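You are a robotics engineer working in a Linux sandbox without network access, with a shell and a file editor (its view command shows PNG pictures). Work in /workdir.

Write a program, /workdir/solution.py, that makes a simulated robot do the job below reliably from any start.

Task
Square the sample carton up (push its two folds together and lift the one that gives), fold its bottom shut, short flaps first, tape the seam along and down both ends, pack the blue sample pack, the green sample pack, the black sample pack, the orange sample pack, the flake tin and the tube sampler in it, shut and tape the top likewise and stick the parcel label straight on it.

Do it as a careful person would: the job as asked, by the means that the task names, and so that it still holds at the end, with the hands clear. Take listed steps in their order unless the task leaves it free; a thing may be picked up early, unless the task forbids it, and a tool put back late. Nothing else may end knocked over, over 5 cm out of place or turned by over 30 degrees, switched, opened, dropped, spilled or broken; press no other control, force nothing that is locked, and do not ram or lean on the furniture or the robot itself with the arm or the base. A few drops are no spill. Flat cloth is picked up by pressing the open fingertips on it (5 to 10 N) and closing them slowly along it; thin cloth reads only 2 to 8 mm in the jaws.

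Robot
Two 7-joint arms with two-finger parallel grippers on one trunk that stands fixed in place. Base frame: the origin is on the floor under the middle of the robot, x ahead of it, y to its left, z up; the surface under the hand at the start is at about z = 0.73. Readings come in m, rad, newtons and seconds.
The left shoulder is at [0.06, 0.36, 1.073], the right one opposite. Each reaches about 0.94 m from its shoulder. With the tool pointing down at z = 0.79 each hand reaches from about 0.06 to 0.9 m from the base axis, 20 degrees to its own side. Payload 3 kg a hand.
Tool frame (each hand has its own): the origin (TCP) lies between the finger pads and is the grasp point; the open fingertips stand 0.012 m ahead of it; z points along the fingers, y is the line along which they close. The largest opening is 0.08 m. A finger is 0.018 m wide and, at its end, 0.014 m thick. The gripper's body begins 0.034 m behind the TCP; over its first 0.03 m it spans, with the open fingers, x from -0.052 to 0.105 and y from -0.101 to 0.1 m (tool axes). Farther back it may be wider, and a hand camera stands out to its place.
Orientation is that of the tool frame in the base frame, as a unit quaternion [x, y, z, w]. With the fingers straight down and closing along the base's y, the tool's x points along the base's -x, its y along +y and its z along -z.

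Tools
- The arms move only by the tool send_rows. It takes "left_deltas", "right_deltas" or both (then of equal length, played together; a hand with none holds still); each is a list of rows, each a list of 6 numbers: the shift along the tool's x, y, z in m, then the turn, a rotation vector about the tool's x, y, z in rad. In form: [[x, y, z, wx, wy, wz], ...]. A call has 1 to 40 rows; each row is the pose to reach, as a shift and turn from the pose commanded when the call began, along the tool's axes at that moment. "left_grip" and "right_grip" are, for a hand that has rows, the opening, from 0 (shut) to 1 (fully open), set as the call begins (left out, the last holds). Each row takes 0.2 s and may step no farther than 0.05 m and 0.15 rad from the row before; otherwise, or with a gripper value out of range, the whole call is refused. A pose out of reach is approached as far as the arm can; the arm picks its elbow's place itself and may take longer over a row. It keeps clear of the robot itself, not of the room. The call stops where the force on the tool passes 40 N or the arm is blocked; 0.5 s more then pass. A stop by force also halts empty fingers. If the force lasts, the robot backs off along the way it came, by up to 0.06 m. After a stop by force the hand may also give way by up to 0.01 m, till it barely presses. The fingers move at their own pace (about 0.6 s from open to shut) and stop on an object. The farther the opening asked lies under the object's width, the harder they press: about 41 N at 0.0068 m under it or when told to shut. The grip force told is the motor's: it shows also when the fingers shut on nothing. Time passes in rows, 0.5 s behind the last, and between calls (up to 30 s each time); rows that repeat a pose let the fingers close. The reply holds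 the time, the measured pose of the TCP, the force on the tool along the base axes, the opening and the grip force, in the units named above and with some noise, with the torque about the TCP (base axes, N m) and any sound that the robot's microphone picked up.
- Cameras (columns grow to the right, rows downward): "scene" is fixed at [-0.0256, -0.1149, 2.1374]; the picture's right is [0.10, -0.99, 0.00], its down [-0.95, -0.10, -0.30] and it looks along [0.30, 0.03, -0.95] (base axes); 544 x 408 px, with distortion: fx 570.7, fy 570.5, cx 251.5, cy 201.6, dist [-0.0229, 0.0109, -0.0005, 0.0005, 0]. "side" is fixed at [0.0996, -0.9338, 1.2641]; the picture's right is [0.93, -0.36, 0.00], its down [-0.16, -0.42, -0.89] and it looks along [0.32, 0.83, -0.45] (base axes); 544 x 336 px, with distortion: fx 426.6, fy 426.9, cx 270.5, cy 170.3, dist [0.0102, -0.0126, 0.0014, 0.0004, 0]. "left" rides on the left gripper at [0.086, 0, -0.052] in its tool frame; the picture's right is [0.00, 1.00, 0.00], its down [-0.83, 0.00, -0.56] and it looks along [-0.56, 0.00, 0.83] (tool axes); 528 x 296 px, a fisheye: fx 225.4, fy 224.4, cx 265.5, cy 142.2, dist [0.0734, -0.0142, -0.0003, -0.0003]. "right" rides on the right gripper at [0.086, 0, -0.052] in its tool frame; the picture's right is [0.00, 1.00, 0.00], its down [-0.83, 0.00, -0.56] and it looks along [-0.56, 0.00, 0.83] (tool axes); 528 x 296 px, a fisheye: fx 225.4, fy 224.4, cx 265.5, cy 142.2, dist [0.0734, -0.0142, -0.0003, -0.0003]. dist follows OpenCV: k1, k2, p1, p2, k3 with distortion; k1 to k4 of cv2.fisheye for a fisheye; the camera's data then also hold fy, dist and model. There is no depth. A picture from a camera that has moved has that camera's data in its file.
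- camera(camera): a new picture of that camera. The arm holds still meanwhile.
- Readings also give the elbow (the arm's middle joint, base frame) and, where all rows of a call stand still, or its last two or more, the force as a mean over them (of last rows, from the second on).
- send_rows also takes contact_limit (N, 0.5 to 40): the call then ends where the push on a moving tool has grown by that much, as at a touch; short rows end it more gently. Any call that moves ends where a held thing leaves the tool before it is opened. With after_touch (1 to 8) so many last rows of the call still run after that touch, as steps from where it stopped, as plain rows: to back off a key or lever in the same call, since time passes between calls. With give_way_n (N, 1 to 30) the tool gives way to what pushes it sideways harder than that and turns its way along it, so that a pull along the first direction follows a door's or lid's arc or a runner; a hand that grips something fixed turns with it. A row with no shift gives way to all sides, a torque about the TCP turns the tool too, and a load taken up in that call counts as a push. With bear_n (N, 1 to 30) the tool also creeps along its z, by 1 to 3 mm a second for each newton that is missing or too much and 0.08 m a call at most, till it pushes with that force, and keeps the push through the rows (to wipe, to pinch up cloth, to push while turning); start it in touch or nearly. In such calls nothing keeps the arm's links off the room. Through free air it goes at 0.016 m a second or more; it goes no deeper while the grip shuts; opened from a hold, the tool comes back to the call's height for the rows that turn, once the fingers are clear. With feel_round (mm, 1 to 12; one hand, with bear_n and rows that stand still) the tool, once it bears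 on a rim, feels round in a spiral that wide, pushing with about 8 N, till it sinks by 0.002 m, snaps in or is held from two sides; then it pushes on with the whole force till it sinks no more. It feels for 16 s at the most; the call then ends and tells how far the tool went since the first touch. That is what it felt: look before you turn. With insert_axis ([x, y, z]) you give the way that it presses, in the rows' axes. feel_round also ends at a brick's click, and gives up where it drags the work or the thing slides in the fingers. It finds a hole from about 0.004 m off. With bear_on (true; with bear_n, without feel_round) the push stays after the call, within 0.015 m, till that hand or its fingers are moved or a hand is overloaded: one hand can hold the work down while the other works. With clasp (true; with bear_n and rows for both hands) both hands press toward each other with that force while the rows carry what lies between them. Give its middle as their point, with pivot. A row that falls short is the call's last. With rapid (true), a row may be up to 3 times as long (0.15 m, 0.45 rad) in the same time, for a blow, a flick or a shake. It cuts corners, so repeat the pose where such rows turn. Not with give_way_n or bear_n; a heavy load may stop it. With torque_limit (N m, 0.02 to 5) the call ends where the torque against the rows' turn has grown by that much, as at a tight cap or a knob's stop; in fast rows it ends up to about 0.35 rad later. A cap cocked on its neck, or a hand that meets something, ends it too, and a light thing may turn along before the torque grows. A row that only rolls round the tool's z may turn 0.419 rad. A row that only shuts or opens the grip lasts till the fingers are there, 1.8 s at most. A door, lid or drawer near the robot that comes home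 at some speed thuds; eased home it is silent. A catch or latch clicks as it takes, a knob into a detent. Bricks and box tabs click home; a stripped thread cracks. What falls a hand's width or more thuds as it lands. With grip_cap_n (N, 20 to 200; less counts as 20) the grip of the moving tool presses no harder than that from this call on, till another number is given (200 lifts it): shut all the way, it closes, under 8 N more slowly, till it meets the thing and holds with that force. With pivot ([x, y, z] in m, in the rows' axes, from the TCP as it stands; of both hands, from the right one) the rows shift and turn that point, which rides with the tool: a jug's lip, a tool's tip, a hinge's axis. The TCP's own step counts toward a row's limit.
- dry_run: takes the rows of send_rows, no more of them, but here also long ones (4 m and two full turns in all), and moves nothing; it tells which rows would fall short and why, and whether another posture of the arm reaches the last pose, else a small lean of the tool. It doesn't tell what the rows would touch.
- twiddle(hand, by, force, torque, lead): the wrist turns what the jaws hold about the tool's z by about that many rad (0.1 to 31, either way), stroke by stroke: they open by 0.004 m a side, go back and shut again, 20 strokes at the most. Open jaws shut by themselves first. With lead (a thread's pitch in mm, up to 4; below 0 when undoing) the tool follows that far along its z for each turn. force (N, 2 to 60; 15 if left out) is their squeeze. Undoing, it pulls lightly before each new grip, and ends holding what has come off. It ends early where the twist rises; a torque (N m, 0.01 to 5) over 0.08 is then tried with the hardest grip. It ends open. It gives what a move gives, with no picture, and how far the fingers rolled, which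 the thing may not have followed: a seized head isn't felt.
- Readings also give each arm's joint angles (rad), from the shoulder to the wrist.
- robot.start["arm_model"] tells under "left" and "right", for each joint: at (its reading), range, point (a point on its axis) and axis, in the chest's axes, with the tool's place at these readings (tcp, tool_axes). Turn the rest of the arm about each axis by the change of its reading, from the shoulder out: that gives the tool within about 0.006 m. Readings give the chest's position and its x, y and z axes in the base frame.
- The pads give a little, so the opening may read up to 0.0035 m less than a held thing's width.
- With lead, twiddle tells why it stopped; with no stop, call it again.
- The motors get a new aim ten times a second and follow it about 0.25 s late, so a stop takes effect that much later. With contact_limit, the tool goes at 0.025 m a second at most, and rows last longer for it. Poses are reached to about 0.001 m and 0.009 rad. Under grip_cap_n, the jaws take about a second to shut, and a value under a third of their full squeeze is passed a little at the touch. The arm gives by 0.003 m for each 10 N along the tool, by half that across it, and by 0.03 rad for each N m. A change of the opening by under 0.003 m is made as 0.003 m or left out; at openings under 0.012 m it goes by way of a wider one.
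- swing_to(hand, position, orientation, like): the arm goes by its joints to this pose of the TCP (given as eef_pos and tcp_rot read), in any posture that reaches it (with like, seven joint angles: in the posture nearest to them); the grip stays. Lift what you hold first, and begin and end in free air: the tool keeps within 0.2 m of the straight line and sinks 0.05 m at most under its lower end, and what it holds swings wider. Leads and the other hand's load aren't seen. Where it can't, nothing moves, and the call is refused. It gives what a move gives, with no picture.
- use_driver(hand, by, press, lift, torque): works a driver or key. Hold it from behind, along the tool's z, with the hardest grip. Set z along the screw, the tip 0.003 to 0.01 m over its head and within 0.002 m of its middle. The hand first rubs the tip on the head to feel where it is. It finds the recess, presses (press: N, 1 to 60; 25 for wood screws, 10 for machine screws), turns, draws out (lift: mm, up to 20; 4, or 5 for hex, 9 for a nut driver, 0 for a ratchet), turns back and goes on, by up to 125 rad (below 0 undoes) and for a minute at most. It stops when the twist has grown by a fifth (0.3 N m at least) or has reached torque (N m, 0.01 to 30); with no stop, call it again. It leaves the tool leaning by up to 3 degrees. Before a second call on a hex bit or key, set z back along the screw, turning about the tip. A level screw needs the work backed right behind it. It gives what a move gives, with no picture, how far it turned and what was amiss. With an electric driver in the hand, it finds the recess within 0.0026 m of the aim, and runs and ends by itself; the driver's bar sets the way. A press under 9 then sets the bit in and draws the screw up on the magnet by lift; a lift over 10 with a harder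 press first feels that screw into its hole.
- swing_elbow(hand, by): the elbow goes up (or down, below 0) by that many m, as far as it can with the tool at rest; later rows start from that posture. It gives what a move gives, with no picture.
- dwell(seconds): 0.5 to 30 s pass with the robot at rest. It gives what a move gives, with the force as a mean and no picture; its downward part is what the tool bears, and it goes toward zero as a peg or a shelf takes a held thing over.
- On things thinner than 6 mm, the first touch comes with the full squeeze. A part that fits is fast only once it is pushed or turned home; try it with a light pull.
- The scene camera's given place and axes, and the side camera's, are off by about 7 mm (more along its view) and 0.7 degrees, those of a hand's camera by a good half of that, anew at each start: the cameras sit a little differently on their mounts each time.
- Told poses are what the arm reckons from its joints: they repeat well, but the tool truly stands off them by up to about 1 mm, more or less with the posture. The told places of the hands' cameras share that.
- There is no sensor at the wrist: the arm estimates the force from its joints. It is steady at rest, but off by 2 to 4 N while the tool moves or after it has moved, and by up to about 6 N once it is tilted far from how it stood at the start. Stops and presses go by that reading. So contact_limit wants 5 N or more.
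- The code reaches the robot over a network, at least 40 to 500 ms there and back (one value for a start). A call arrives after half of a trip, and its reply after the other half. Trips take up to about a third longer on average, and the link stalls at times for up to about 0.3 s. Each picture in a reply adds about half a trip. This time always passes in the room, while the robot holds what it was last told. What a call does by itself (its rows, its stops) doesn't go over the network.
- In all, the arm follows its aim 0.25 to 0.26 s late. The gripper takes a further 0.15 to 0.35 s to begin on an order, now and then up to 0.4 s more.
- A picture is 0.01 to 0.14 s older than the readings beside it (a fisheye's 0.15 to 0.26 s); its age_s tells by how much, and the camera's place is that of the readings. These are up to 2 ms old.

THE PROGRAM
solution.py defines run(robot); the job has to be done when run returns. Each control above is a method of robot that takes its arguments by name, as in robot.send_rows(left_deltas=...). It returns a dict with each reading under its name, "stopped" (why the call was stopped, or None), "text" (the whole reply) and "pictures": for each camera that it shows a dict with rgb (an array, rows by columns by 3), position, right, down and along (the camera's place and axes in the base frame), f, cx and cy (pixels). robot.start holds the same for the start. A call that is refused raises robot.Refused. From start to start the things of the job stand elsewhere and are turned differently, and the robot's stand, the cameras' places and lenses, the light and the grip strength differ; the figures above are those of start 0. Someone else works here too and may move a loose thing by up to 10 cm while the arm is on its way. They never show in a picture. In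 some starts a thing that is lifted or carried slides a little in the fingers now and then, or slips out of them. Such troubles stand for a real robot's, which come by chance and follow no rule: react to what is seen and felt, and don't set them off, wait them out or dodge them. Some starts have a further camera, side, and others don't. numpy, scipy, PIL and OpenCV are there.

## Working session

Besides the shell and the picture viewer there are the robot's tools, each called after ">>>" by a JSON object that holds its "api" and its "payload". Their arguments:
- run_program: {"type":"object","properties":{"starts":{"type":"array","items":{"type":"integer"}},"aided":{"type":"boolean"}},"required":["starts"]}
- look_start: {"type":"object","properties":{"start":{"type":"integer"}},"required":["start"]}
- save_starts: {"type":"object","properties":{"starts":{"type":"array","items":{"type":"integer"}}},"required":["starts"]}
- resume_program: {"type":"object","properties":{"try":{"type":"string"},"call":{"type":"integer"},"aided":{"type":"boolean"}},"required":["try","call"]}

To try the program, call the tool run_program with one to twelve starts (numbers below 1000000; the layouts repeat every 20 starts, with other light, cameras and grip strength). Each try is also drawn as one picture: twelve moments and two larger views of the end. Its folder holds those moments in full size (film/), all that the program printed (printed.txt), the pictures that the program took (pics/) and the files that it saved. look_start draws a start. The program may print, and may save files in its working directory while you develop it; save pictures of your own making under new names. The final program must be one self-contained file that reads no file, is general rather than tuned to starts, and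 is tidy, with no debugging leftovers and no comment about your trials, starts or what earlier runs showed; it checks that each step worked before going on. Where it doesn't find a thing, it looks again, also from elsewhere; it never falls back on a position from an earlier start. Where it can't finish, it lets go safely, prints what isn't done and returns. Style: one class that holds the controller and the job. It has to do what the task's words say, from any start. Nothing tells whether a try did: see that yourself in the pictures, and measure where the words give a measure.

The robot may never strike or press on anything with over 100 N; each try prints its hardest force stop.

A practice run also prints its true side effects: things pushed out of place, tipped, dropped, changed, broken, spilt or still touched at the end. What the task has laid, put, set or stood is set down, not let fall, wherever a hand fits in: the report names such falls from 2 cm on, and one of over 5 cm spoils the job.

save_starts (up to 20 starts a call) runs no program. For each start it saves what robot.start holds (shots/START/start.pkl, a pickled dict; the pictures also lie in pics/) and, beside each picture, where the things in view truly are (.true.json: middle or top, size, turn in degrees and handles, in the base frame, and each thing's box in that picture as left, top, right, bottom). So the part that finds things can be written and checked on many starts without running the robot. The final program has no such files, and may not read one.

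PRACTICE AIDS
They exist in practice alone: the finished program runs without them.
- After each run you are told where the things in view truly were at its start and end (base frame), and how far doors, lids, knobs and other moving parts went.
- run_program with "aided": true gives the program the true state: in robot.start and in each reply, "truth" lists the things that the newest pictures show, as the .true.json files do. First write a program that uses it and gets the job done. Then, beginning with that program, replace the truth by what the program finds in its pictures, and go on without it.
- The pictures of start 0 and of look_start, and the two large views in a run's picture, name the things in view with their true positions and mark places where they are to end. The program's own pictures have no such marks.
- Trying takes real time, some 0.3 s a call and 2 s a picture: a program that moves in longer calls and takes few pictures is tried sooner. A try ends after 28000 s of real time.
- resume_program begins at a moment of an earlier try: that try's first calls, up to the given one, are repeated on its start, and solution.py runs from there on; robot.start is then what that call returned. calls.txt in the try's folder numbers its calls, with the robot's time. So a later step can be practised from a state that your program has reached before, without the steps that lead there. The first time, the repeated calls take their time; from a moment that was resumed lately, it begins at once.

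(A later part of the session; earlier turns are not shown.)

```bash
cd /workdir; wc -l src/*; cat src/p0_head.py
```

```text
  237 src/p0_head.py
  297 src/p0b_ways.py
  250 src/p1_move.py
  178 src/p2_see.py
  111 src/p3_find.py
  260 src/p4_job.py
  167 src/p4b_tape.py
  145 src/p4c_pack.py
   58 src/p6_run.py
 1703 total
"""Set up, pack, tape and label the sample carton with two arms and their hand cameras."""
from contextlib import suppress
from functools import partial
from itertools import pairwise, product
from operator import itemgetter

import cv2
import numpy as np
from scipy.spatial.transform import Rotation

X, Y, Z = np.eye(3)
HANDS = ('left', 'right')
OUTWARD = {'left': Y, 'right': -Y}
OTHER = {'left': 'right', 'right': 'left'}

# Sizes of the things of the job, in metres.
TABLE = 0.73
CLEAR = 1.08
LENGTH, WIDTH, WALL, FLAP, CARD = 0.23, 0.16, 0.101, 0.08, 0.0033
BOARD = (0.33, 0.22, 0.011)
FEEDER = 0.075
LABEL = (0.114, 0.076)
PACK = (0.103, 0.056, 0.023)

# The tape gun as it lies, from the middle of its handle (x forward, y toward its roll), and that point's height.
DISC, ROLLER, GRIP = np.array([[0.1305, 0.026, 0], [0.234, -0.033, 0], [0.044, 0, -0.002]])
GUN_LEVEL = 0.759
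SEAT = (GRIP, np.diag([-1.0, 1, -1]))

# Ways to shift the gun a little, the least first, where the hand does not fit over its handle.
GUN_SHIFTS = sorted((shift for shift in product(np.arange(5) * 0.01, np.arange(-2, 5) * 0.01, [0]) if np.hypot(*shift[:2]) < 0.042),
                    key=np.linalg.norm)

# Heights over the table: the rim of the carton standing on its flaps and on its bottom, and where it is clasped.
HIGH_RIM, LOW_RIM, CLASP = 0.1815, 0.104, 0.121
BITE = 0.012

# What is known of the carton: x, y, its turn and its corner's angle; once it stands, also its upper flaps' angles and its rim's height.
CORNER, LONG, SHORT, RIM = 3, slice(4, 8, 2), slice(5, 8, 2), 8

# Ways to slide the flat carton, the shortest first; where the fingers go at its folds, and its outline.
SLIDES = sorted(product(np.r_[-0.01:0.02:0.005, 0.02:0.09:0.02], np.arange(-6, 7) * 0.015, range(-30, 31, 10)),
                key=lambda slide: np.linalg.norm(np.multiply(slide, (1, 1, 0.002))))
FINGER_ROOM = np.r_[np.linspace((-0.137, -0.045, 0), (-0.137, 0.045, 0), 9), np.linspace((0.298, -0.016, 0), (0.298, 0.016, 0), 4)]
FLAT_ROOM = np.array([*FINGER_ROOM, *product(np.linspace(-0.112, 0.262, 20), np.linspace(-0.13, 0.13, 9), [0])])

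# Round the standing carton: its walls, and the tips of its spread flaps.
FOOTPRINT = np.array([*product(np.linspace(-0.118, 0.118, 9), np.linspace(-0.083, 0.083, 7), [0])])
WINGS = np.array([*product((-0.115, 0.115), (-0.15, 0.15), [0]), *product((-0.185, 0.185), (-0.08, 0.08), [0])])

# Ways to lean on the carton: the turn from the seam, the lean and the camera's side.
FAR_END_HOLDS = [(180, 12, 1), (180, 12, -1), (180, 0, 1), (180, 0, -1), (180, 25, -1)]
NEAR_END_HOLDS = list(product((90, 45), (25,), (1, -1)))
FOLDS = list(product((1, -1), (1, -1), HANDS))
LEGS = ('far end', 'seam', 'near end', 'cut')
LABEL_ROLLS, LABEL_ASIDE, LAYS = (0, 15, 30), 0.04, list(product((1, -1), (-1, 1)))
PINCHES = list(product(HANDS[::-1], (0, 25, -25), (1, -1), (180, 0)))

# Colours as log(red / green), log(blue / green) and log(green), taken from those of the table top.
CARD_HUE, WHITE_HUE = (0.32, -0.19), (0.16, 0.06)
PAINTS = {'table': (0, 0, -0.1), 'card': (0.35, -0.17, 0), 'white': (0.18, 0.09, 0.55), 'blue': (-0.13, 0.56, -0.3),
          'green': (-0.36, -0.1, 0), 'black': (0.18, 0.14, -0.75), 'orange': (0.75, -0.55, 0), 'wine': (0.88, 0.14, -0.5)}

# The goods: name, size, the paint that marks each besides white, the least share of its top in this paint, and how far it is squeezed.
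GOODS = (*((f'{paint} sample pack', PACK, paint, 0.25, 0.0035) for paint in ('blue', 'green', 'black', 'orange')),
         ('flake tin', (0.08, 0.056, 0.024), 'white', 0.7, 0.0035), ('tube sampler', (0.106, 0.045, 0.033), 'wine', 0.12, 0.002))

# Tool frame: the fingertips' lead over the TCP, the hand camera's place and line of sight.
TIP = 0.012
EYE, SIGHT = np.array([0.086, 0.0, -0.052]), np.array([-0.56, 0.0, 0.828])

# Balls that fill the held gun and the hand (place in the tool frame, radius) and the forearm (back from the wrist, inward, radius).
HAND_BALLS = np.array([[-0.08, 0.026, 0, 0.06], [-0.175, -0.02, 0, 0.04], [0.08, 0, 0, 0.025]]
                      + [[0, y, -0.057, 0.023] for y in np.linspace(-0.08, 0.08, 7)]
                      + [[0, y, -0.085, 0.028] for y in np.linspace(-0.072, 0.072, 5)]
                      + [[-0.033, 0, -0.066, 0.022], [0.092, 0, -0.069, 0.022], [0, 0, -0.14, 0.048], [0, 0, -0.19, 0.05],
                         [0, 0, -0.24, 0.052]])
ARM_BALLS = np.array([[0, 0, 0.062], [0, 0.075, 0.052], [0.07, 0.085, 0.05], [0.13, 0.06, 0.055], [0.2, 0.02, 0.085],
                      [0.28, 0, 0.085]])
LADEN = np.r_[HAND_BALLS[:, 3], ARM_BALLS[:, 2], 0.07, 0.095]
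BARE = np.r_[-1, -1, -1, LADEN[3:]]
BOWS = np.array([0 * Z, Z, -X, X, Y, -Y, Z - X, Z + X, -1.5 * X]) * 0.15
SEEDS = np.array([[0, 0.2, 0, 2.2, twist, 1, roll] for twist in (-1.5, 0, 1.5) for roll in (-2.6, -0.8, 1)])


def vec(*values):
    return np.array(values, float)


def unit(v):
    return v / np.linalg.norm(v, axis=-1, keepdims=True)


def heading(degrees):
    return vec(np.cos(np.radians(degrees)), np.sin(np.radians(degrees)), 0)


def wrap(angle, period=360):
    return (angle + period / 2) % period - period / 2


def spin(axis, degrees):
    return Rotation.from_rotvec(unit(axis) * np.radians(degrees)).as_matrix()


def rotvec(matrix):
    return Rotation.from_matrix(matrix).as_rotvec()


def frame(z, x):
    """Axes with the given z, and x as near to the given one as can be."""
    z = unit(z)
    x = unit(x - z * (x @ z))
    return np.column_stack([x, np.cross(z, x), z])


def lean(toward, degrees, camera):
    """A tool that points down, its wrist leaning to one side, its camera on the given side."""
    angle = np.radians(degrees)
    return frame(-Z * np.cos(angle) - toward * np.sin(angle), camera)


def at_tips(point, axes):
    return point - axes[:, 2] * TIP, axes


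def shifted(pose, shift):
    return pose[0] + shift, pose[1]


def carried(pose, pivot, turn, shift):
    """A pose that is turned about a point and then shifted."""
    return pivot + shift + turn @ (pose[0] - pivot), turn @ pose[1]


def filled(plan, step, turn):
    """A plan with so many poses put in between that no hand steps or turns by more than given."""
    rows = {hand: [] for hand in plan}
    for starts, ends in pairwise(zip(*plan.values())):
        legs = [(end[0] - start[0], rotvec(end[1] @ start[1].T)) for start, end in zip(starts, ends)]
        count = 1 + int(max(max(np.linalg.norm(shift) / step, np.linalg.norm(twist) / turn) for shift, twist in legs))
        for hand, start, (shift, twist) in zip(plan, starts, legs):
            rows[hand] += [carried(start, start[0], Rotation.from_rotvec(twist * part).as_matrix(), shift * part)
                           for part in np.arange(1, count + 1) / count]
    return rows


def portion(plan, first, last=None):
    return {hand: way[first:last] for hand, way in plan.items()}


def joined(*plans):
    return {hand: [pose for plan in plans for pose in plan[hand]] for hand in plans[0]}


def viewpoint(target, azimuth, tilt, distance):
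    """A hand whose camera looks at the target from one side; at a tilt of -34 it looks straight down."""
    axes = lean(heading(azimuth), tilt, heading(azimuth))
    return target - axes @ (SIGHT * distance + EYE), axes


def axes_at(place, height):
    """The point at a height over a place (x, y, turn), and the directions along and across it."""
    return vec(*place[:2], TABLE + height), heading(place[2]), heading(place[2] + 90)


def around(place, points, height):
    return vec(*place[:2], TABLE + height) + points @ spin(Z, -place[2])


def block(middle, axes, size):
    """A box as five rows: its middle, its three axes and its half sizes."""
    return np.array([middle, *axes, np.asarray(size) / 2])


def level_block(x, y, yaw, foot, size):
    along = heading(yaw)
    return block(vec(x, y, foot + size[2] / 2), (along, np.cross(Z, along), Z), size)


def carton_blocks(middle, along, across, up, corner, upper, lower):
    """The walls and flaps of the carton. Flap angles go round from the long side at -across."""
    slant = along * np.cos(np.radians(corner)) + across * np.sin(np.radians(corner))
    square = across * np.cos(np.radians(corner)) - along * np.sin(np.radians(corner))
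    sides = ((along, -across, -slant * WIDTH, LENGTH), (slant, -square, along * LENGTH, WIDTH),
             (along, across, slant * WIDTH, LENGTH), (slant, square, -along * LENGTH, WIDTH))
    blocks = []
    for (run, out, offset, length), *angles in zip(sides, upper, lower):
        centre = middle + offset / 2
        blocks.append(block(centre + out * CARD / 2, (run, out, up), (length + CARD, CARD, WALL)))
        hinge = WALL / 2 - (CARD if length == WIDTH else 0)
        for end, angle in zip((up, -up), np.radians(angles)):
            reach = end * np.cos(angle) - out * np.sin(angle)
            face = out * np.cos(angle) + end * np.sin(angle)
            blocks.append(block(centre + end * hinge + reach * FLAP / 2 + face * CARD / 2,
                                (run, face, reach), (length - CARD, CARD, FLAP)))
    return np.array(blocks)


def carton_shape(x, y, yaw, corner, *standing):
    """The carton lying on its long wall, whose middle is at x, y, or standing there."""
    along, across, angle = heading(yaw), heading(yaw + 90), np.radians(corner)
    if standing:
        *flaps, rim = standing
        return carton_blocks(vec(x, y, TABLE + rim - WALL / 2), along, across, Z, corner, flaps, [90 * (rim < WALL + FLAP / 2)] * 4)
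    middle = vec(x, y, TABLE + CARD) + (along * np.cos(angle) + Z * np.sin(angle)) * WIDTH / 2
    return carton_blocks(middle, along, Z, across, corner, [0] * 4, [0] * 4)


def flat_blocks(foot, size):
    """The shape of a box of this size that lies at x, y with some turn."""
    return lambda x, y, yaw: level_block(x, y, yaw, foot, size)[None]


def gun_blocks(x, y, yaw):
    """The red parts of the tape gun as it lies: its handle, and the disc at x, y on its roll."""
    handle = vec(x, y, 0) - spin(Z, yaw) @ (DISC - (0.007, 0, 0))
    return np.array([level_block(*handle[:2], yaw, GUN_LEVEL - 0.013, (0.1265, 0.0217, 0.026))]
                    + [level_block(x, y, turn, GUN_LEVEL + 0.021, (0.07, 0.0139, 0.002)) for turn in np.arange(8) * 22.5])


def leaflet_blocks(x, y, yaw, depth=0.002):
    """The leaflet, which leans back from its foot at x, y, and so much of the room behind it."""
    up = Z * np.cos(np.radians(27)) + heading(yaw) * np.sin(np.radians(27))
    back = np.cross(heading(yaw + 90), up)
    return block(vec(x, y, TABLE) + up * 0.1485 + back * depth / 2, (heading(yaw + 90), back, up), (0.42, depth, 0.297))[None]


def meets(eye, rays, blocks):
    """Which of the rays from the eye meet any of the blocks."""
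    start = np.einsum('bij,bj->bi', blocks[:, 1:4], eye - blocks[:, 0])
    step = np.einsum('bij,nj->nbi', blocks[:, 1:4], rays) + 1e-12
    one, other = (-blocks[:, 4] - start) / step, (blocks[:, 4] - start) / step
    enter, leave = np.minimum(one, other).max(2), np.maximum(one, other).min(2)
    return ((enter < leave) & (leave > 0)).any(1)
```

```bash
cd /workdir; cat src/p0b_ways.py
```

```text
def slid(lying, ahead, aside, turn):
    """The flat carton when its middle is shifted along its own axes, and it is turned about that."""
    shift = spin(Z, lying[2]) @ (WIDTH / 2 + ahead, aside, 0) - heading(lying[2] + turn) * WIDTH / 2
    return lying + (*shift[:2], turn, 0)


def drag_plan(lying, goal, turn):
    """Both hands come down on the flat carton, on a line that is turned so far from its length, and slide it to the goal."""
    def hands(place, *heights):
        top = vec(*place[:2], TABLE + 0.012) + heading(place[2]) * WIDTH / 2
        return astride(top, heading(place[2] + turn), [(0.1, height, 5) for height in heights])

    return joined(hands(lying, 0.1, 0.008), *(hands(place, 0.008) for place in np.linspace(lying, goal, 4)[1:]), hands(goal, 0.06))


def squaring_plan(lying, pusher, tilt):
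    """One hand stands at the fold that stays. The other pushes the fold that gives, and lifts it on its arc.

    Both lean a little at first, to push on the layers of card that make the carton open. Later the steep wall
    rolls on the body of the hand that stands, which rises with it and moves the carton on. In the last two poses
    that hand takes over on the upper wall, leaning away from the other arm.
    """
    root, along, across = axes_at(lying, 0)
    angles = np.array([lying[CORNER]] * 4 + [angle for angle in (10, 20, 30, 40, 50, 60, 70, 80, 86, 93) if angle > lying[CORNER] + 3])
    sine, cosine = np.sin(np.radians(angles)), np.cos(np.radians(angles))
    hinge = np.maximum(0.008, 0.052 + CARD * sine - 0.075 * cosine)
    stop, over = -LENGTH / 2 - 0.005 - hinge[0], np.r_[0.12, 0.025, 0 * angles[2:]]
    press = np.r_[0, 0, 0, np.interp(angles[3:], (2, 10, 30, 65, 93), (0.01, 0.009, 0.002, 0.004, 0.003))]
    aheads = stop + hinge + LENGTH + WIDTH * cosine + 0.009 + CARD * sine - press + np.r_[[0.0105] * 3, 0 * angles[3:]]
    heights = WIDTH * sine - np.interp(angles, (86, 93), (0, 0.032)) + over
    lifts, parts = np.maximum(0.075 * sine - 0.061, 0) + over + 0.001, np.interp(angles, (20, 45), (1, 0))
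    pushing = [at_tips(root + along * ahead + Z * height, spin(across, -11 * part) @ lean(across, tilt * part, along))
               for ahead, height, part in zip(aheads, heights, parts)]
    standing = [at_tips(root + along * (stop + push) + Z * lift, lean(-along, 5 * part, -along)) for push, lift, part in zip(press, lifts, parts)]
    apart = spin(along, 15 * round(along[0]) * OUTWARD[pusher][1])
    top = at_tips(root + along * (aheads[-1] - 0.125) + Z * (WIDTH + 2 * CARD + 0.003), apart @ lean(-along, 15, -along))
    return {pusher: pushing + [pushing[-1], shifted(pushing[-1], Z * 0.12 + along * 0.06)],
            OTHER[pusher]: standing + [top, shifted(top, -along * 0.09 - Z * 0.045)]}


def beside(rim, out, points, aside=0):
    """A hand at one side of the carton: its tips' distance from the middle, their height over the rim, its lean."""
    return [at_tips(rim + out * reach + Z * height, spin(out, aside) @ lean(out, tilt, out)) for reach, height, tilt in points]


def astride(rim, out, points, apart=0):
    """Both hands at facing sides. Where one is behind the other, they lean apart by up to so many degrees."""
    return {hand: beside(rim, out * side, points, -apart * out[0]) for hand, side in zip(HANDS, (1, -1))}


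def spreading(half):
    """Points that bend a flap outward from within, and the one to leave by."""
    steps = ((-0.025, 0.11), (-0.025, 0.062), (0.01, 0.055), (0.035, 0.04), (0.05, 0.02), (0.055, 0), (0.05, -0.01))
    return [(half + reach, height, 20) for reach, height in steps], [(half + 0.05, 0.13, 20)]


def closing(half, outside, tilt):
    """Points that push a flap upright from outside and then fold it flat."""
    points = [(half + outside, 0.12, 5)] + [(half + reach, np.interp(reach, (0.035, 0.06, 0.088), (0.062, 0.05, 0.03)), 5)
                                            for reach in np.minimum(outside, (0.088, 0.06, 0.035))]
    for angle, radius in ((0, 0.061), (15, 0.06), (30, 0.06), (45, 0.053), (60, 0.045), (75, 0.045), (94, 0.045)):
        sine, cosine = np.sin(np.radians(angle)), np.cos(np.radians(angle))
        points.append((half - radius * sine + 0.013 * cosine, 0.004 + radius * cosine + 0.006 * sine, np.clip(angle, 5, tilt)))
    return points


# Works of both hands astride the carton: at which flaps, how far they lean apart, their points and the points to leave by.
SPREAD_LONG, SPREAD_SHORT = (LONG, 0, *spreading(WIDTH / 2)), (SHORT, 0, *spreading(LENGTH / 2))
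FOLD_SHORT = (SHORT, 0, closing(LENGTH / 2, 0.028, 15) + [(0.074, -0.034, 15)], [(0.08, 0.02, 15), (0.15, 0.13, 10)])
FOLD_LONG = (LONG, 10, closing(WIDTH / 2, 0.088, 30), [(0.05, 0.05, 30), (0.1, 0.14, 30)])

# The works by which the carton is slid when its long flaps are spread, when they are folded, and when it is taped.
OPEN_HOLDS = [(LONG, 0, [(0.13, height, 20) for height in (0.1, 0.05, -0.01)], [(0.13, 0.1, 20)])]
SHUT_HOLDS = [(LONG, 10, [(0.09, 0.12, 30), (0.065, 0.07, 30)] + FOLD_LONG[2][-4:], FOLD_LONG[3])]
TAPED_HOLDS = [(flaps, 0, [(reach, height, 15) for height in (0.08, 0.015, CARD - 0.003)], [(reach, 0.08, 15)])
               for flaps, reach in ((SHORT, 0.085), (LONG, 0.068))]


def work_plan(rim, places, work, flip):
    """Both hands do a work on the carton at the first place, slide it through the others, and leave it."""
    flaps, apart, points, leave = work
    stages = [(places[0], points), *((place, points[-1:]) for place in places[1:]), (places[-1], leave)]
    return joined(*(astride(vec(*place[:2], TABLE + rim), heading(place[2] + flip + 90 * (flaps is LONG)), points, apart)
                    for place, points in stages))


def work_plans(rim, places, *works):
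    return [work_plan(rim, places, work, flip) for work in works for flip in (0, 180)]


def slide_places(start, goal):
    return np.linspace(start[:3], (*goal[:2], start[2] + wrap(goal[2] - start[2], 180)), 5)


def long_flap_stages(rim, along, across, end, side, holder):
    """One hand, open, comes down on both short flaps while the other still keeps its own down by the hinge.

    That holder is tilted, to bear on the stack with the tin and spare the tube. The other hand then shuts the long
    flap that faces it, and the holder the one on its own side.
    Each stage is a hand, its way, its opening, the length of its steps and the force with which it then bears.
    """
    axes = spin(across, 8.5) @ lean(across * side, 15, across * side)
    along, across, helper = along * end, across * side, OTHER[holder]
    closers = [beside(rim, out, closing(WIDTH / 2, 0.088, 30)) for out in (across, -across)]
    hold = [at_tips(rim + along * ahead + across * 0.036 + Z * height, axes)
            for ahead, height in ((0.03, 0.11), (0.014, 0.068), (0.01, 0.03), (0.002, -0.008))]
    return [(helper, beside(rim - across * 0.02, -along, [(0.085, 0.014, 35), (0.098, 0.009, 40), (0.098, 0.005, 40)]), 0.048, 0.006, 0),
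            (holder, beside(rim, along, [(0.095, 0.06, 15), (0.11, 0.12, 0)]) + hold[:2], 0.08, 0.04, 0),
            (holder, hold[2:], 0.08, 0.008, 20),
            (helper, beside(rim, -along, [(0.13, 0.07, 40), (0.19, 0.12, 20)])
             + beside(rim, unit(-along - across), [(0.22, 0.12, 10)]) + closers[1][:2], 0.048, 0.04, 0),
            (helper, closers[1][2:], 0.048, 0.008, 18),
            (holder, [shifted(hold[-1], across * 0.04 + Z * 0.09)] + closers[0][:2], 0.048, 0.03, 0),
            (holder, closers[0][2:], 0.048, 0.008, 0)]


def short_flap_plan(rim, along, end, holder):
    return astride(rim, along * end * OUTWARD[holder][1], closing(LENGTH / 2, 0.088, 15) + [(0.074, -0.004, 15)])


def folding_plan(rim, along, across, end, side, holder):
    """The chief poses of both hands as they shut the top."""
    plan = {hand: way[:2] + way[5::3] for hand, way in short_flap_plan(rim, along, end, holder).items()}
    poses = {hand: way[-1] for hand, way in plan.items()}
    for hand, way, _, step, _ in long_flap_stages(rim, along, across, end, side, holder):
        for poses[hand] in way[-1:] if step < 0.02 else way:
            plan = {each: plan[each] + [pose] for each, pose in poses.items()}
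    return joined(plan, astride(rim, across * side * OUTWARD[holder][1], FOLD_LONG[3]))


def pressing(point, toward, tilt, camera):
    """A hand that comes down to press on a point, leaning to one side, with its camera on that side (1) or not (-1)."""
    return [at_tips(point + Z * height, lean(toward, tilt, toward * camera)) for height in (0.1, 0.008)]


def gun_grip(place, seat=SEAT):
    """The hand on the tape gun that lies with its disc at x, y and some turn."""
    turn = spin(Z, place[2])
    return vec(*place[:2], GUN_LEVEL) + turn @ (seat[0] - DISC), turn @ seat[1]


def gun_nip(place, pitch):
    """The fingertips on just the top of the gun's handle, the hand leaning forward."""
    forward = heading(place[2])
    return at_tips(gun_grip(place)[0] + Z * 0.005, lean(forward, pitch, -forward))


def stroke(rim, along, points, seat=SEAT):
    """The right hand with the tape gun: the roller's place along the seam, its height over the rim, the gun's pitch."""
    way = []
    for ahead, height, pitch in points:
        gun = spin(np.cross(Z, along), pitch) @ np.column_stack([along, Z, np.cross(along, Z)])
        way.append((rim + along * ahead + Z * height + gun @ (seat[0] - ROLLER), gun @ seat[1]))
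    return way


def rolling(*contacts):
    """Points of a stroke at which the roller presses on the carton. The wrist gives mostly across the gun."""
    points = []
    for ahead, height, normal, pitch, force in contacts:
        out, soft = heading(normal)[:2], heading(80 - pitch)[:2]
        points.append((*vec(ahead, height) + out * (0.0125 - 0.00025 * force) - soft * (soft @ out) * 0.00115 * force, pitch))
    return points


END = LENGTH / 2 + CARD
FAR_END = [(0.15, 0.1, 85), (0.145, -0.058, 90)] + rolling(
    (END, -0.058, 0, 90, 7), (END, -0.004, 0, 89, 7), (END - 0.001, 0, 30, 87, 7), (END - 0.003, 0.002, 60, 85, 9),
    (END - 0.005, CARD, 90, 82, 11), (0.075, CARD, 90, 72, 12))
SEAM = rolling((0.02, CARD, 90, 55, 11), (-0.09, CARD, 90, 42, 9))
NEAR_END = (rolling((0.005 - END, CARD, 90, 40, 8), (0.003 - END, 0.002, 120, 38, 3)) + [(-0.134, 0.003, 37), (-0.137, -0.008, 36)]
            + rolling((-END, -0.008, 180, 36, 6), (-END, -0.06, 180, 40, 7)))
CUT = rolling(*((-END, -0.06, 180, pitch, 6) for pitch in (47, 50, 53, 56)))
GUN_AWAY = [(-0.16, -0.05, 48), (-0.16, 0.1, 55)]


def far_end_plan(rim, along, turn, tilt, camera):
    return {'left': pressing(rim - along * 0.075, spin(Z, turn) @ along, tilt, camera)[1:] * 3,
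            'right': stroke(rim, along, FAR_END[1::3])}


def near_end_plan(rim, along, turn, tilt, camera):
    point = rim + along * 0.07 + np.cross(Z, along) * 0.035
    return {'left': pressing(point, spin(Z, turn) @ along, tilt, camera)[1:] * 3,
            'right': stroke(rim, along, [SEAM[-1], NEAR_END[-1], CUT[1]])}


def clasp_pose(point, out, up, tilt):
    """A hand whose open fingertips stand on the wall that faces out, leaning about their edge toward up."""
    axes = frame(-out * np.cos(np.radians(tilt)) - up * np.sin(np.radians(tilt)), -up)
    edge = 0.009 * np.sign(tilt)
    return point + up * edge - axes @ vec(-edge, 0, TIP), axes


def turn_over_plan(foot, out):
    """Both hands clasp the carton between its long walls, the left at out, and roll it over."""
    steps = [(0, CLASP + 0.1, 0.04), (0, CLASP, 0.025), (0, CLASP, 0.008), (0, CLASP, 0)]
    for angle in range(0, 181, 15):
        cosine, sine = np.cos(np.radians(angle)), np.sin(np.radians(angle))
        lowest = max(CLASP * cosine, (CLASP - WALL - FLAP) * cosine) + END * sine
        steps.append((angle, max(lowest + 0.02, 0.19 * min(angle, 180 - angle, 60) / 60), 0))
    steps += [(180, WALL + FLAP + CARD - CLASP + lift, gap) for lift, gap in ((0, 0), (0, 0.025), (0.16, 0.04))]
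    return {hand: [clasp_pose(foot + Z * height + out * (WIDTH / 2 + CARD + gap) * side, out * side, spin(out, angle) @ Z,
                              np.interp(angle, (30, 150), (10, -13)))
                   for angle, height, gap in steps] for hand, side in zip(HANDS, (1, -1))}


def stand_up_plan(lying, goal, hand, slant, camera, flip):
    """A hand pinches the lying carton by its upper bottom flap, tips it upright and sets it down at the goal."""
    run, foot = heading(lying[2]), vec(*goal[:2], TABLE)
    axis, corner = np.cross(Z, run), np.radians(lying[3])
    middle = vec(*lying[:2], TABLE + CARD) + (run * np.cos(corner) + Z * np.sin(corner)) * WIDTH / 2
    tip = 2 * middle - vec(*lying[:2], TABLE + CARD / 2) - axis * (WALL / 2 + FLAP)
    pinch = (tip + axis * 0.013, frame(spin(Z, slant) @ axis, run * camera))
    yaw = wrap(goal[2] - lying[2] + flip)
    way = [shifted(pinch, -axis * 0.035 + Z * 0.1), shifted(pinch, -axis * 0.035), pinch]
    for tipped, height, part in ((0, 0.11, 0), (30, 0.17, 0), (60, 0.19, 0.2), (90, 0.18, 0.5), (90, 0.16, 1), (90, 0.1315, 1)):
        place = middle + (foot - middle) * part
        way.append(carried(pinch, middle, spin(Z, yaw * part) @ spin(run, -tipped), vec(*place[:2], TABLE + height) - middle))
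    return {hand: way}


def gripping(point, camera, heights):
    """A hand over one of the goods, its camera raised so far that it clears the carton's wall later."""
    return [at_tips(point + Z * height, lean(-camera, 20, camera)) for height in heights]


def packing_way(place, index, side):
    """A hand lowers one of the goods on its stack, leaning so that it clears that end of the carton.

    The two stacks grow by turns. Over the second the hand leans less, to clear the first.
    """
    (_, width, height), second, (foot, along, across) = GOODS[index][1], index % 2, axes_at(place, 0)
    out, camera, level = along * (1 - 2 * second), across * side, 2 * CARD + PACK[2] * (index // 2)
    tilt = spin(np.cross(out, Z), 20 if second else 24)
    edge = foot + camera * 0.004 + out * ((0.039 if second else 0.045) - width / 2) + Z * (level + 0.002)
    pose = carried(gripping(edge + out * width / 2, camera, [height - BITE])[0], edge, tilt, 0)
    return [shifted(pose, -out * aside + Z * lift) for aside, lift in ((0.018, 0.22 - level), (0.012, 0.06), (0.005, 0.02), (0, 0))]


def label_pinch(place, roll):
    """The right hand slips a finger under the label's free end and lifts that end; shut, it then peels the label off."""
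    forward = heading(place[2])
    end = vec(*place[:2], TABLE + FEEDER) - forward * LABEL[0] / 2
    axes = lean(-forward, 35, np.cross(Z, forward)) @ spin(Y, roll)
    steps = ((-0.02, 0.08), (0.002, 0.0265), (0.0224, -0.0025), (0.027, 0.018), (0.028, 0.04), (0.03, 0.07), (0.03, 0.17))
    return {'right': [at_tips(end + forward * ahead + Z * height, axes) for ahead, height in steps]}


def label_arc(place, roll, end, side):
    """The right hand sets the hanging label's far end down on the carton, beside the seam, and swings the rest about it."""
    top, along, across = axes_at(place, LOW_RIM + CARD)
    spot, along = top + across * side * LABEL_ASIDE, along * end
    axes = lean(-along, 20, np.cross(Z, along)) @ spin(Y, roll)
    end = spot + along * LABEL[0] / 2 + (Z * 0.94 - along * 0.34) * 0.02
    steps = ((76, 0.1), (76, 0.02), (76, -0.002), (62, -0.001), (48, -0.001), (34, -0.001), (20, -0.001), (8, -0.001), (0, -0.002))
    return {'right': [at_tips(end + spin(np.cross(Z, along), angle) @ along * -0.076 + Z * lift, axes) for angle, lift in steps]}


# Stages of the job at a place of the carton: each is a list of plans, of which one has to be within reach.

def bottom_stages(lying, place):
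    for work in (FOLD_SHORT, SPREAD_LONG, FOLD_LONG):
        yield work_plans(HIGH_RIM, [place], work)
    yield [stand_up_plan(lying, place, *pinch) for pinch in PINCHES if pinch[0] == 'right']


def taping_stages(heights, place):
    for rim, along, _ in map(partial(axes_at, place), heights):
        yield [{'right': stroke(rim, along, [*FAR_END[:2], FAR_END[-1], NEAR_END[-1], CUT[1], *GUN_AWAY])}]
        yield [far_end_plan(rim, along, *hold) for hold in FAR_END_HOLDS]
        yield [near_end_plan(rim, along, *hold) for hold in NEAR_END_HOLDS]


def turning_stages(place):
    foot, _, across = axes_at(place, 0)
    yield [{hand: way[:2] + way[4:-3:2] + way[-3:] for hand, way in turn_over_plan(foot, across * np.sign(across[1])).items()}]
    yield work_plans(LOW_RIM, [place], SPREAD_LONG)


def spreading_stages(place):
    yield work_plans(LOW_RIM, [place], SPREAD_SHORT)


def packing_stages(place):
    for index in (0, 1):
        yield [{'left': packing_way(place, index, side)} for side in (1, -1)]


def top_stages(place):
    yield [folding_plan(*axes_at(place, LOW_RIM), *fold) for fold in FOLDS]


def label_stages(roll, place):
    yield [label_arc(place, roll, *lay) for lay in LAYS]
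```

```bash
cd /workdir; cat src/p1_move.py; cat src/p6_run.py
```

```text
class Packer:
    """The controller of the two arms, and the job that they do."""

    def __init__(self, robot):
        self.robot = robot
        self.troubles = (RuntimeError, robot.Refused)
        self.reading = dict(robot.start)
        self.aim = {hand: self.pose(hand) for hand in HANDS}
        chest, axes = np.array(robot.start['chest position']), np.array(robot.start['chest axes'])
        self.arms = {hand: dict(at=np.array(model['at']), range=np.array(model['range']),
                                point=chest + model['point'] @ axes, axis=unit(model['axis'] @ axes),
                                tcp=chest + model['tcp'] @ axes, tool=(model['tool_axes'] @ axes).T)
                     for hand, model in robot.start['arm_model'].items() if hand in HANDS}
        self.mount = {hand: np.zeros(6) for hand in HANDS}
        self.table_hue = {}
        self.things = {'table': level_block(0.6, 0, 0, TABLE - 0.1, (2, 3, 0.1))[None],
                       'stand': level_block(0, 0, 0, TABLE, (0.35, 1, 0.025))[None]}
        self.places, self.goods, self.held = {}, {}, {}
        self.carton = self.former = self.station = self.views = self.wrist_roll = None
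        self.seat, self.untaped, self.sounds = SEAT, set(LEGS), ''

    # ------------------------------------------------------------------ readings

    def pose(self, hand):
        return vec(*self.reading[hand + '_eef_pos']), Rotation.from_quat(self.reading[hand + '_tcp_rot']).as_matrix()

    def force(self, hand):
        return vec(*self.reading[hand + '_ft_force'])

    def opening(self, hand):
        return self.reading[hand + '_opening']

    def joints(self, hand):
        return vec(*self.reading[hand + '_joint angles'])

    def call(self, control, **arguments):
        reply = getattr(self.robot, control)(**arguments)
        self.reading.update(reply)
        self.sounds += reply.get('text', '').partition('heard:')[2].partition('\n')[0]
        return reply

    # ------------------------------------------------------------------ planning

    def forward(self, hand, postures):
        """For each posture: the tool's place and axes, and a point on each joint's axis with that axis."""
        arm = self.arms[hand]
        turn, shift, points, lines = np.tile(np.eye(3), (len(postures), 1, 1)), np.zeros((len(postures), 3)), [], []
        for point, axis, angle in zip(arm['point'], arm['axis'], (postures - arm['at']).T[..., None, None]):
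            cross = np.cross(np.eye(3), axis)
            points.append(turn @ point + shift)
            lines.append(turn @ axis)
            turn = turn @ (np.eye(3) + np.sin(angle) * cross + (1 - np.cos(angle)) * (cross @ cross))
            shift = points[-1] - turn @ point
        return turn @ arm['tcp'] + shift, turn @ arm['tool'], np.stack(points, 1), np.stack(lines, 1)

    def solve(self, hand, places, axes, postures, lift):
        """Postures near the given ones that reach the poses, with the elbow lifted or not, and their room to the joints' ends."""
        low, high = self.arms[hand]['range'].T
        for remaining in range(30 if lift else 9, 0, -1):
            at, turned, points, lines = self.forward(hand, postures)
            miss = np.c_[places - at, 0.15 * np.cross(turned, axes, axis=1).sum(2)]
            slopes = np.concatenate([np.cross(lines, at[:, None] - points), 0.3 * lines], 2)
            ease = -0.3 * ((2 * postures - low - high) / (high - low)) ** (7 if lift else 21)
            ease[:, :3] += lift * np.cross(lines[:, :3], points[:, 3:4] - points[:, :3])[..., 2]
            ease *= remaining > 3
            rest = miss[..., None] - slopes.transpose(0, 2, 1) @ ease[..., None]
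            change = ease + (slopes @ np.linalg.solve(slopes.transpose(0, 2, 1) @ slopes + 1e-4 * np.eye(6), rest))[..., 0]
            change *= np.minimum(1, 0.4 / (np.abs(change).max(1, keepdims=True) + 1e-9))
            postures = np.clip(postures + change, low, high)
        reached = (np.linalg.norm(miss, axis=1) < 0.002) & ((turned * axes).sum((1, 2)) > 2.9)
        return postures, np.where(reached, np.minimum(postures - low, high - postures).min(1), -1)

    def balls(self, hand, postures):
        """Middles of the balls that fill the hand and the arm; the last is the elbow."""
        at, turned, points, lines = self.forward(hand, postures)
        forearm = lines[:, 4] * np.sign(((points[:, 4] - points[:, 3]) * lines[:, 4]).sum(1, keepdims=True))
        links = [points[:, 5] - forearm * back - lines[:, 5] * inward * OUTWARD[hand][1] for back, inward, _ in ARM_BALLS]
        links += [points[:, 2] * 0.6 + points[:, 1] * 0.4, points[:, 3]]
        return np.concatenate([at[:, None] + HAND_BALLS[:, :3] @ turned.transpose(0, 2, 1), np.stack(links, 1)], 1)

    def radii(self, hand):
        return LADEN if self.held.get(hand) == 'gun' else BARE

    def clearance(self, points):
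        """How far each point is from the nearest of the things that stand around."""
        blocks = np.concatenate(list(self.things.values()))
        beyond = np.abs(np.einsum('bij,...bj->...bi', blocks[:, 1:4], points[..., None, :] - blocks[:, 0])) - blocks[:, 4]
        return np.linalg.norm(np.maximum(beyond, 0), axis=-1).min(-1)

    def rate(self, hand, ways, seeds=SEEDS):
        """For each way of a hand: how much room it leaves, the posture to begin in, and the track of the balls."""
        postures, room, firsts, tracks = np.tile(seeds, (len(ways), 1)), np.inf, None, []
        for poses in zip(*ways):
            places, axes = (np.repeat(part, len(seeds), 0) for part in zip(*poses))
            postures, slack = self.solve(hand, places, axes, postures, seeds is SEEDS and not tracks)
            firsts = postures if firsts is None else firsts
            tracks.append(self.balls(hand, postures))
            gap = (self.clearance(tracks[-1]) - self.radii(hand)).min(1)
            room = np.minimum.reduce([room + 0 * gap, np.where(slack < 0.02, -2, slack / 0.3), gap / 0.03 + 0.3,
                                      (tracks[-1][:, -1, 2] - 1.05) / 0.1, (postures[:, 3] - 0.65) / 0.3])
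        effort = np.abs(firsts - self.joints(hand)).sum(1)
        best = (np.minimum(room, 1) - 0.01 * effort).reshape(len(ways), -1).argmax(1) + np.arange(len(ways)) * len(seeds)
        return np.minimum(room[best], 1), firsts[best], np.array(tracks)[:, best]

    def rate_plans(self, plans, from_here=False, alone=False):
        """The room that each plan, a way for one hand or both, leaves to joints' ends, things and the other arm."""
        rooms, postures = [], {}
        tracks = {hand: self.balls(hand, self.joints(hand)[None])[None] for hand in HANDS}
        for hand in plans[0]:
            seeds = self.joints(hand)[None] if from_here else SEEDS
            room, postures[hand], tracks[hand] = self.rate(hand, [plan[hand] for plan in plans], seeds)
            rooms.append(room)
        if not alone or len(postures) == 2:
            for left, right in zip(*np.broadcast_arrays(tracks['left'], tracks['right'])):
                gaps = np.linalg.norm(left[:, :, None] - right[:, None], axis=3) - self.radii('right') - self.radii('left')[:, None]
                rooms.append(gaps.min((1, 2)) / 0.03 + 0.5)
        return np.min(rooms, 0), postures

    def rank(self, build, variants, alone=True, enough=0.8, least=-0.5):
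        """The few variants whose plans leave most room; of those that leave enough, the first ones."""
        variants = list(variants)
        if not variants:
            raise RuntimeError('there is no room')
        plans, room = [build(*variant) for variant in variants], np.full(len(variants), -2.0)
        for batch in np.array_split(np.arange(len(plans)), 1 + len(plans) // 32):
            for hands in {frozenset(plans[index]) for index in batch}:
                alike = [index for index in batch if set(plans[index]) == hands]
                room[alike] = self.rate_plans([plans[index] for index in alike], alone=alone)[0]
            if room.max() >= enough:
                break
        order = np.argsort(0.1 * np.linspace(0, 1, len(room)) - np.minimum(room, enough))[:4]
        self.note('rank', variants[order[0]], room[order])
        if room[order[0]] < least:
            raise RuntimeError('it is out of reach')
        return [variants[index] for index in order if room[index] >= min(0.4, room[order[0]])]

    # ------------------------------------------------------------------ moving

    def move(self, plan, grip=None, step=0.045, turn=0.14, rest=0, **options):
        """Take one hand or both through their poses. Tells whether a touch ended it."""
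        rows = filled({hand: [self.aim[hand], *way] + [way[-1]] * rest for hand, way in plan.items()}, step, turn)
        grips = grip if isinstance(grip, dict) else dict.fromkeys(plan, grip)
        options.update({hand + '_grip': float(width / 0.08) for hand, width in grips.items() if width is not None})
        for first in range(0, len(rows[next(iter(plan))]), 40):
            for hand, way in portion(rows, first, first + 40).items():
                place, axes = self.aim[hand]
                options[hand + '_deltas'] = [np.r_[(p - place) @ axes, rotvec(axes.T @ a)].tolist() for p, a in way]
            reply = self.call('send_rows', **options)
            stopped, short, missed = reply['stopped'] or '', 'out of reach' in reply['text'], 0
            for hand, way in portion(rows, first, first + 40).items():
                self.aim[hand] = self.pose(hand) if short or stopped or 'bear_n' in options else way[-1]
                missed = max(missed, np.linalg.norm(self.aim[hand][0] - way[-1][0]))
            if 'contact_limit' in options and 'the force on the tool' in stopped:
                return True
            self.held = {hand: thing for hand, thing in self.held.items() if f'({hand} hand): the held thing left' not in reply['text']}
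            if stopped or short and missed > 0.01:
                raise RuntimeError(stopped or 'a pose was out of reach')
        return False

    def shift(self, hand, by, **options):
        return self.move({hand: [shifted(self.aim[hand], by)]}, **options)

    def squeeze(self, hand, width):
        self.move({hand: [self.aim[hand]]}, grip=width, rest=5)
        return self.opening(hand)

    def release(self, hand, width):
        self.held.pop(hand, None)
        self.squeeze(hand, width)

    def bear(self, hand, force, within=0.022):
        """Press down with this force, on what must lie so near, and go on doing so."""
        start, axes = self.aim[hand]
        self.move({hand: [(start, axes)]}, rest=11, bear_n=force, bear_on=True, insert_axis=(-axes[2]).tolist())
        if np.linalg.norm(self.aim[hand][0] - start) > within:
            raise RuntimeError('the carton was not under the hand')

    def swing(self, hand, way):
        """Go by the joints to a place over the start of a way, in a posture from which all of it can be done."""
        high = vec(*way[0][0][:2], max(way[0][0][2], CLEAR))
        plans = [{hand: [(high + aside, way[0][1]), *way]} for aside in (OUTWARD[hand] * 0.1, *BOWS / 2)]
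        rooms, postures = self.rate_plans(plans)
        self.rise(hand)
        for pick in np.argsort(-np.minimum(rooms, 0.3), kind='stable')[:6]:
            place, axes = plans[pick][hand][0]
            with suppress(self.robot.Refused):
                self.call('swing_to', hand=hand, position=place.tolist(), like=postures[hand][pick].tolist(),
                          orientation=Rotation.from_matrix(axes).as_quat().tolist())
                self.aim[hand] = self.pose(hand)
                return
        raise RuntimeError('the arm found no way')

    def lift_elbows(self, hands):
        """Elbows drift aside as the arms move; the plans count on their being up."""
        for hand in hands:
            now, (place, axes) = self.joints(hand)[None], self.pose(hand)
            best = self.solve(hand, place[None], axes[None], now, True)[0]
            if abs(best - now)[0, 2] > 0.25:
                self.note('elbow', now, best)
                self.call('swing_elbow', hand=hand, by=0.004 + float(np.ptp(self.balls(hand, np.r_[now, best])[:, -1, 2])))
                self.note('elbow', self.joints(hand))

    def glide(self, plan, grip=None):
        """Go to where a plan begins, straight or in a bow, if all of it can be done from there."""
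        self.lift_elbows(plan)
        straight = filled({hand: [self.aim[hand], way[0]] for hand, way in plan.items()}, 0.04, 0.13)
        routes = [{hand: [shifted(pose, bow * np.sin(np.pi * (index + 1) / len(way))) for index, pose in enumerate(way)]
                   for hand, way in straight.items()} for bow in BOWS]
        rest = filled(plan, 0.2, 0.5)
        rooms = self.rate_plans([{hand: route[hand][::-2][::-1] + rest[hand] for hand in plan} for route in routes], True)[0]
        good = rooms >= min(0.4, self.rate_plans([plan], alone=True)[0][0] - 0.1)
        if good.any():
            self.move(routes[good.argmax()], grip)
            self.lift_elbows(plan)
            self.aim.update({hand: self.pose(hand) for hand in plan})
        return good.any()

    def rise(self, hand):
        place, axes = self.aim[hand]
        if place[2] < CLEAR - 0.02:
            self.glide({hand: [(vec(*place[:2], CLEAR), axes)]})

    def park(self, hand):
        home = {hand: [(vec(0.42, 0, 1.1) + OUTWARD[hand] * 0.5, frame(-Z, -X))]}
        if np.linalg.norm(self.aim[hand][0] - home[hand][0][0]) > 0.02:
            self.rise(hand)
            if not self.glide(home):
                self.swing(hand, home[hand])
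                self.move(home)

    def approach(self, plan, grip=None, holding=()):
        """Bring the hands through free air to where a plan begins. Hands that are holding stay."""
        if not self.glide(plan, grip):
            idle = [hand for hand in HANDS if hand not in plan and hand not in holding]
            for hand in idle + list(plan)[1:]:
                self.park(hand)
            if not (idle and self.glide(plan, grip)):
                for hand, way in plan.items():
                    self.swing(hand, way)
                self.move(portion(plan, 0, 1), grip)

    def begin(self, build, variants, grip=None, holding=()):
        """Bring the hands to the start of the best variant of a plan, rather one that needs no swing. Gives that plan."""
        plans = [build(*variant) for variant in self.rank(build, variants, alone=not holding)]
        for plan in plans:
            if self.glide(plan, grip):
                return plan
        self.approach(plans[0], grip, holding)
        return plans[0]

    # ------------------------------------------------------------------ the job

    def steps(self):
        """Each step of the job: its name, how it is done, and how to tell that it worked."""
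        def flaps_between(flaps, low, high):
            return lambda: low < self.carton[flaps].min() and self.carton[flaps].max() < high

        return [
            ('finding the things', self.survey, lambda: self.carton is not None),
            ('squaring the carton up', self.square_up, lambda: self.carton[CORNER] > 75),
            ('standing it up', self.stand_up, lambda: len(self.carton) > RIM),
            ('spreading the long bottom flaps', lambda: self.spread_flaps(LONG, self.station), flaps_between(LONG, -135, -25)),
            ('folding the short bottom flaps', self.fold_short_flaps, flaps_between(SHORT, 45, 135)),
            ('folding the long bottom flaps', self.fold_long_flaps, flaps_between(LONG, 25, 135)),
            ('taping the bottom', self.tape_seam, self.is_taped),
            ('turning the carton over', self.turn_over, lambda: self.carton[RIM] < WALL + FLAP / 2),
            ('spreading the long top flaps', self.open_for_packing, flaps_between(LONG, -135, -25)),
            ('spreading the short top flaps', partial(self.spread_flaps, SHORT), flaps_between(SHORT, -135, -25)),
            *((f'packing the {name}', partial(self.pack, index), partial(self.is_packed, index)) for index, (name, *_) in enumerate(GOODS)),
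            ('shutting the top', self.fold_top, flaps_between(LONG, 25, 135)),
            ('taping the top', self.tape_seam, self.is_taped),
            ('laying the label on', self.lay_label, lambda: self.label_on_carton() is not None),
            ('pressing the label down straight', self.press_label, self.is_labelled)]

    def back_off(self):
        """Bring the hands clear, with the gun put back. A hand that holds nothing of the job opens."""
        self.aim = {hand: self.pose(hand) for hand in HANDS}
        for hand in HANDS:
            with suppress(*self.troubles):
                grip = None if hand in self.held else min(self.opening(hand) + 0.015, 0.08)
                self.shift(hand, Z * 0.06 - self.aim[hand][1][:, 2] * 0.02, grip=grip, step=0.012)
        for hand in HANDS:
            with suppress(*self.troubles):
                self.put_gun_back() if self.held.get(hand) == 'gun' else self.park(hand)

    def attempt(self, name, step, worked):
        """Do a step till it has worked. After a trouble, back off and look at the carton anew."""
        for _ in range(4):
            try:
                step()
            except self.troubles as trouble:
                print(f'Trouble in {name}: {trouble}')
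                self.note('TROUBLE', name, trouble)
                self.back_off()
                if self.carton is not None:
                    with suppress(*self.troubles):
                        self.see_carton()
            with suppress(*self.troubles):
                if worked():
                    return True
        return False

    def run(self):
        steps = self.steps()
        while steps and self.attempt(*steps[0]):
            del steps[0]
        self.back_off()
        print('Not done: ' + ', '.join(name for name, *_ in steps) if steps else 'The parcel is packed, taped and labelled.')
```

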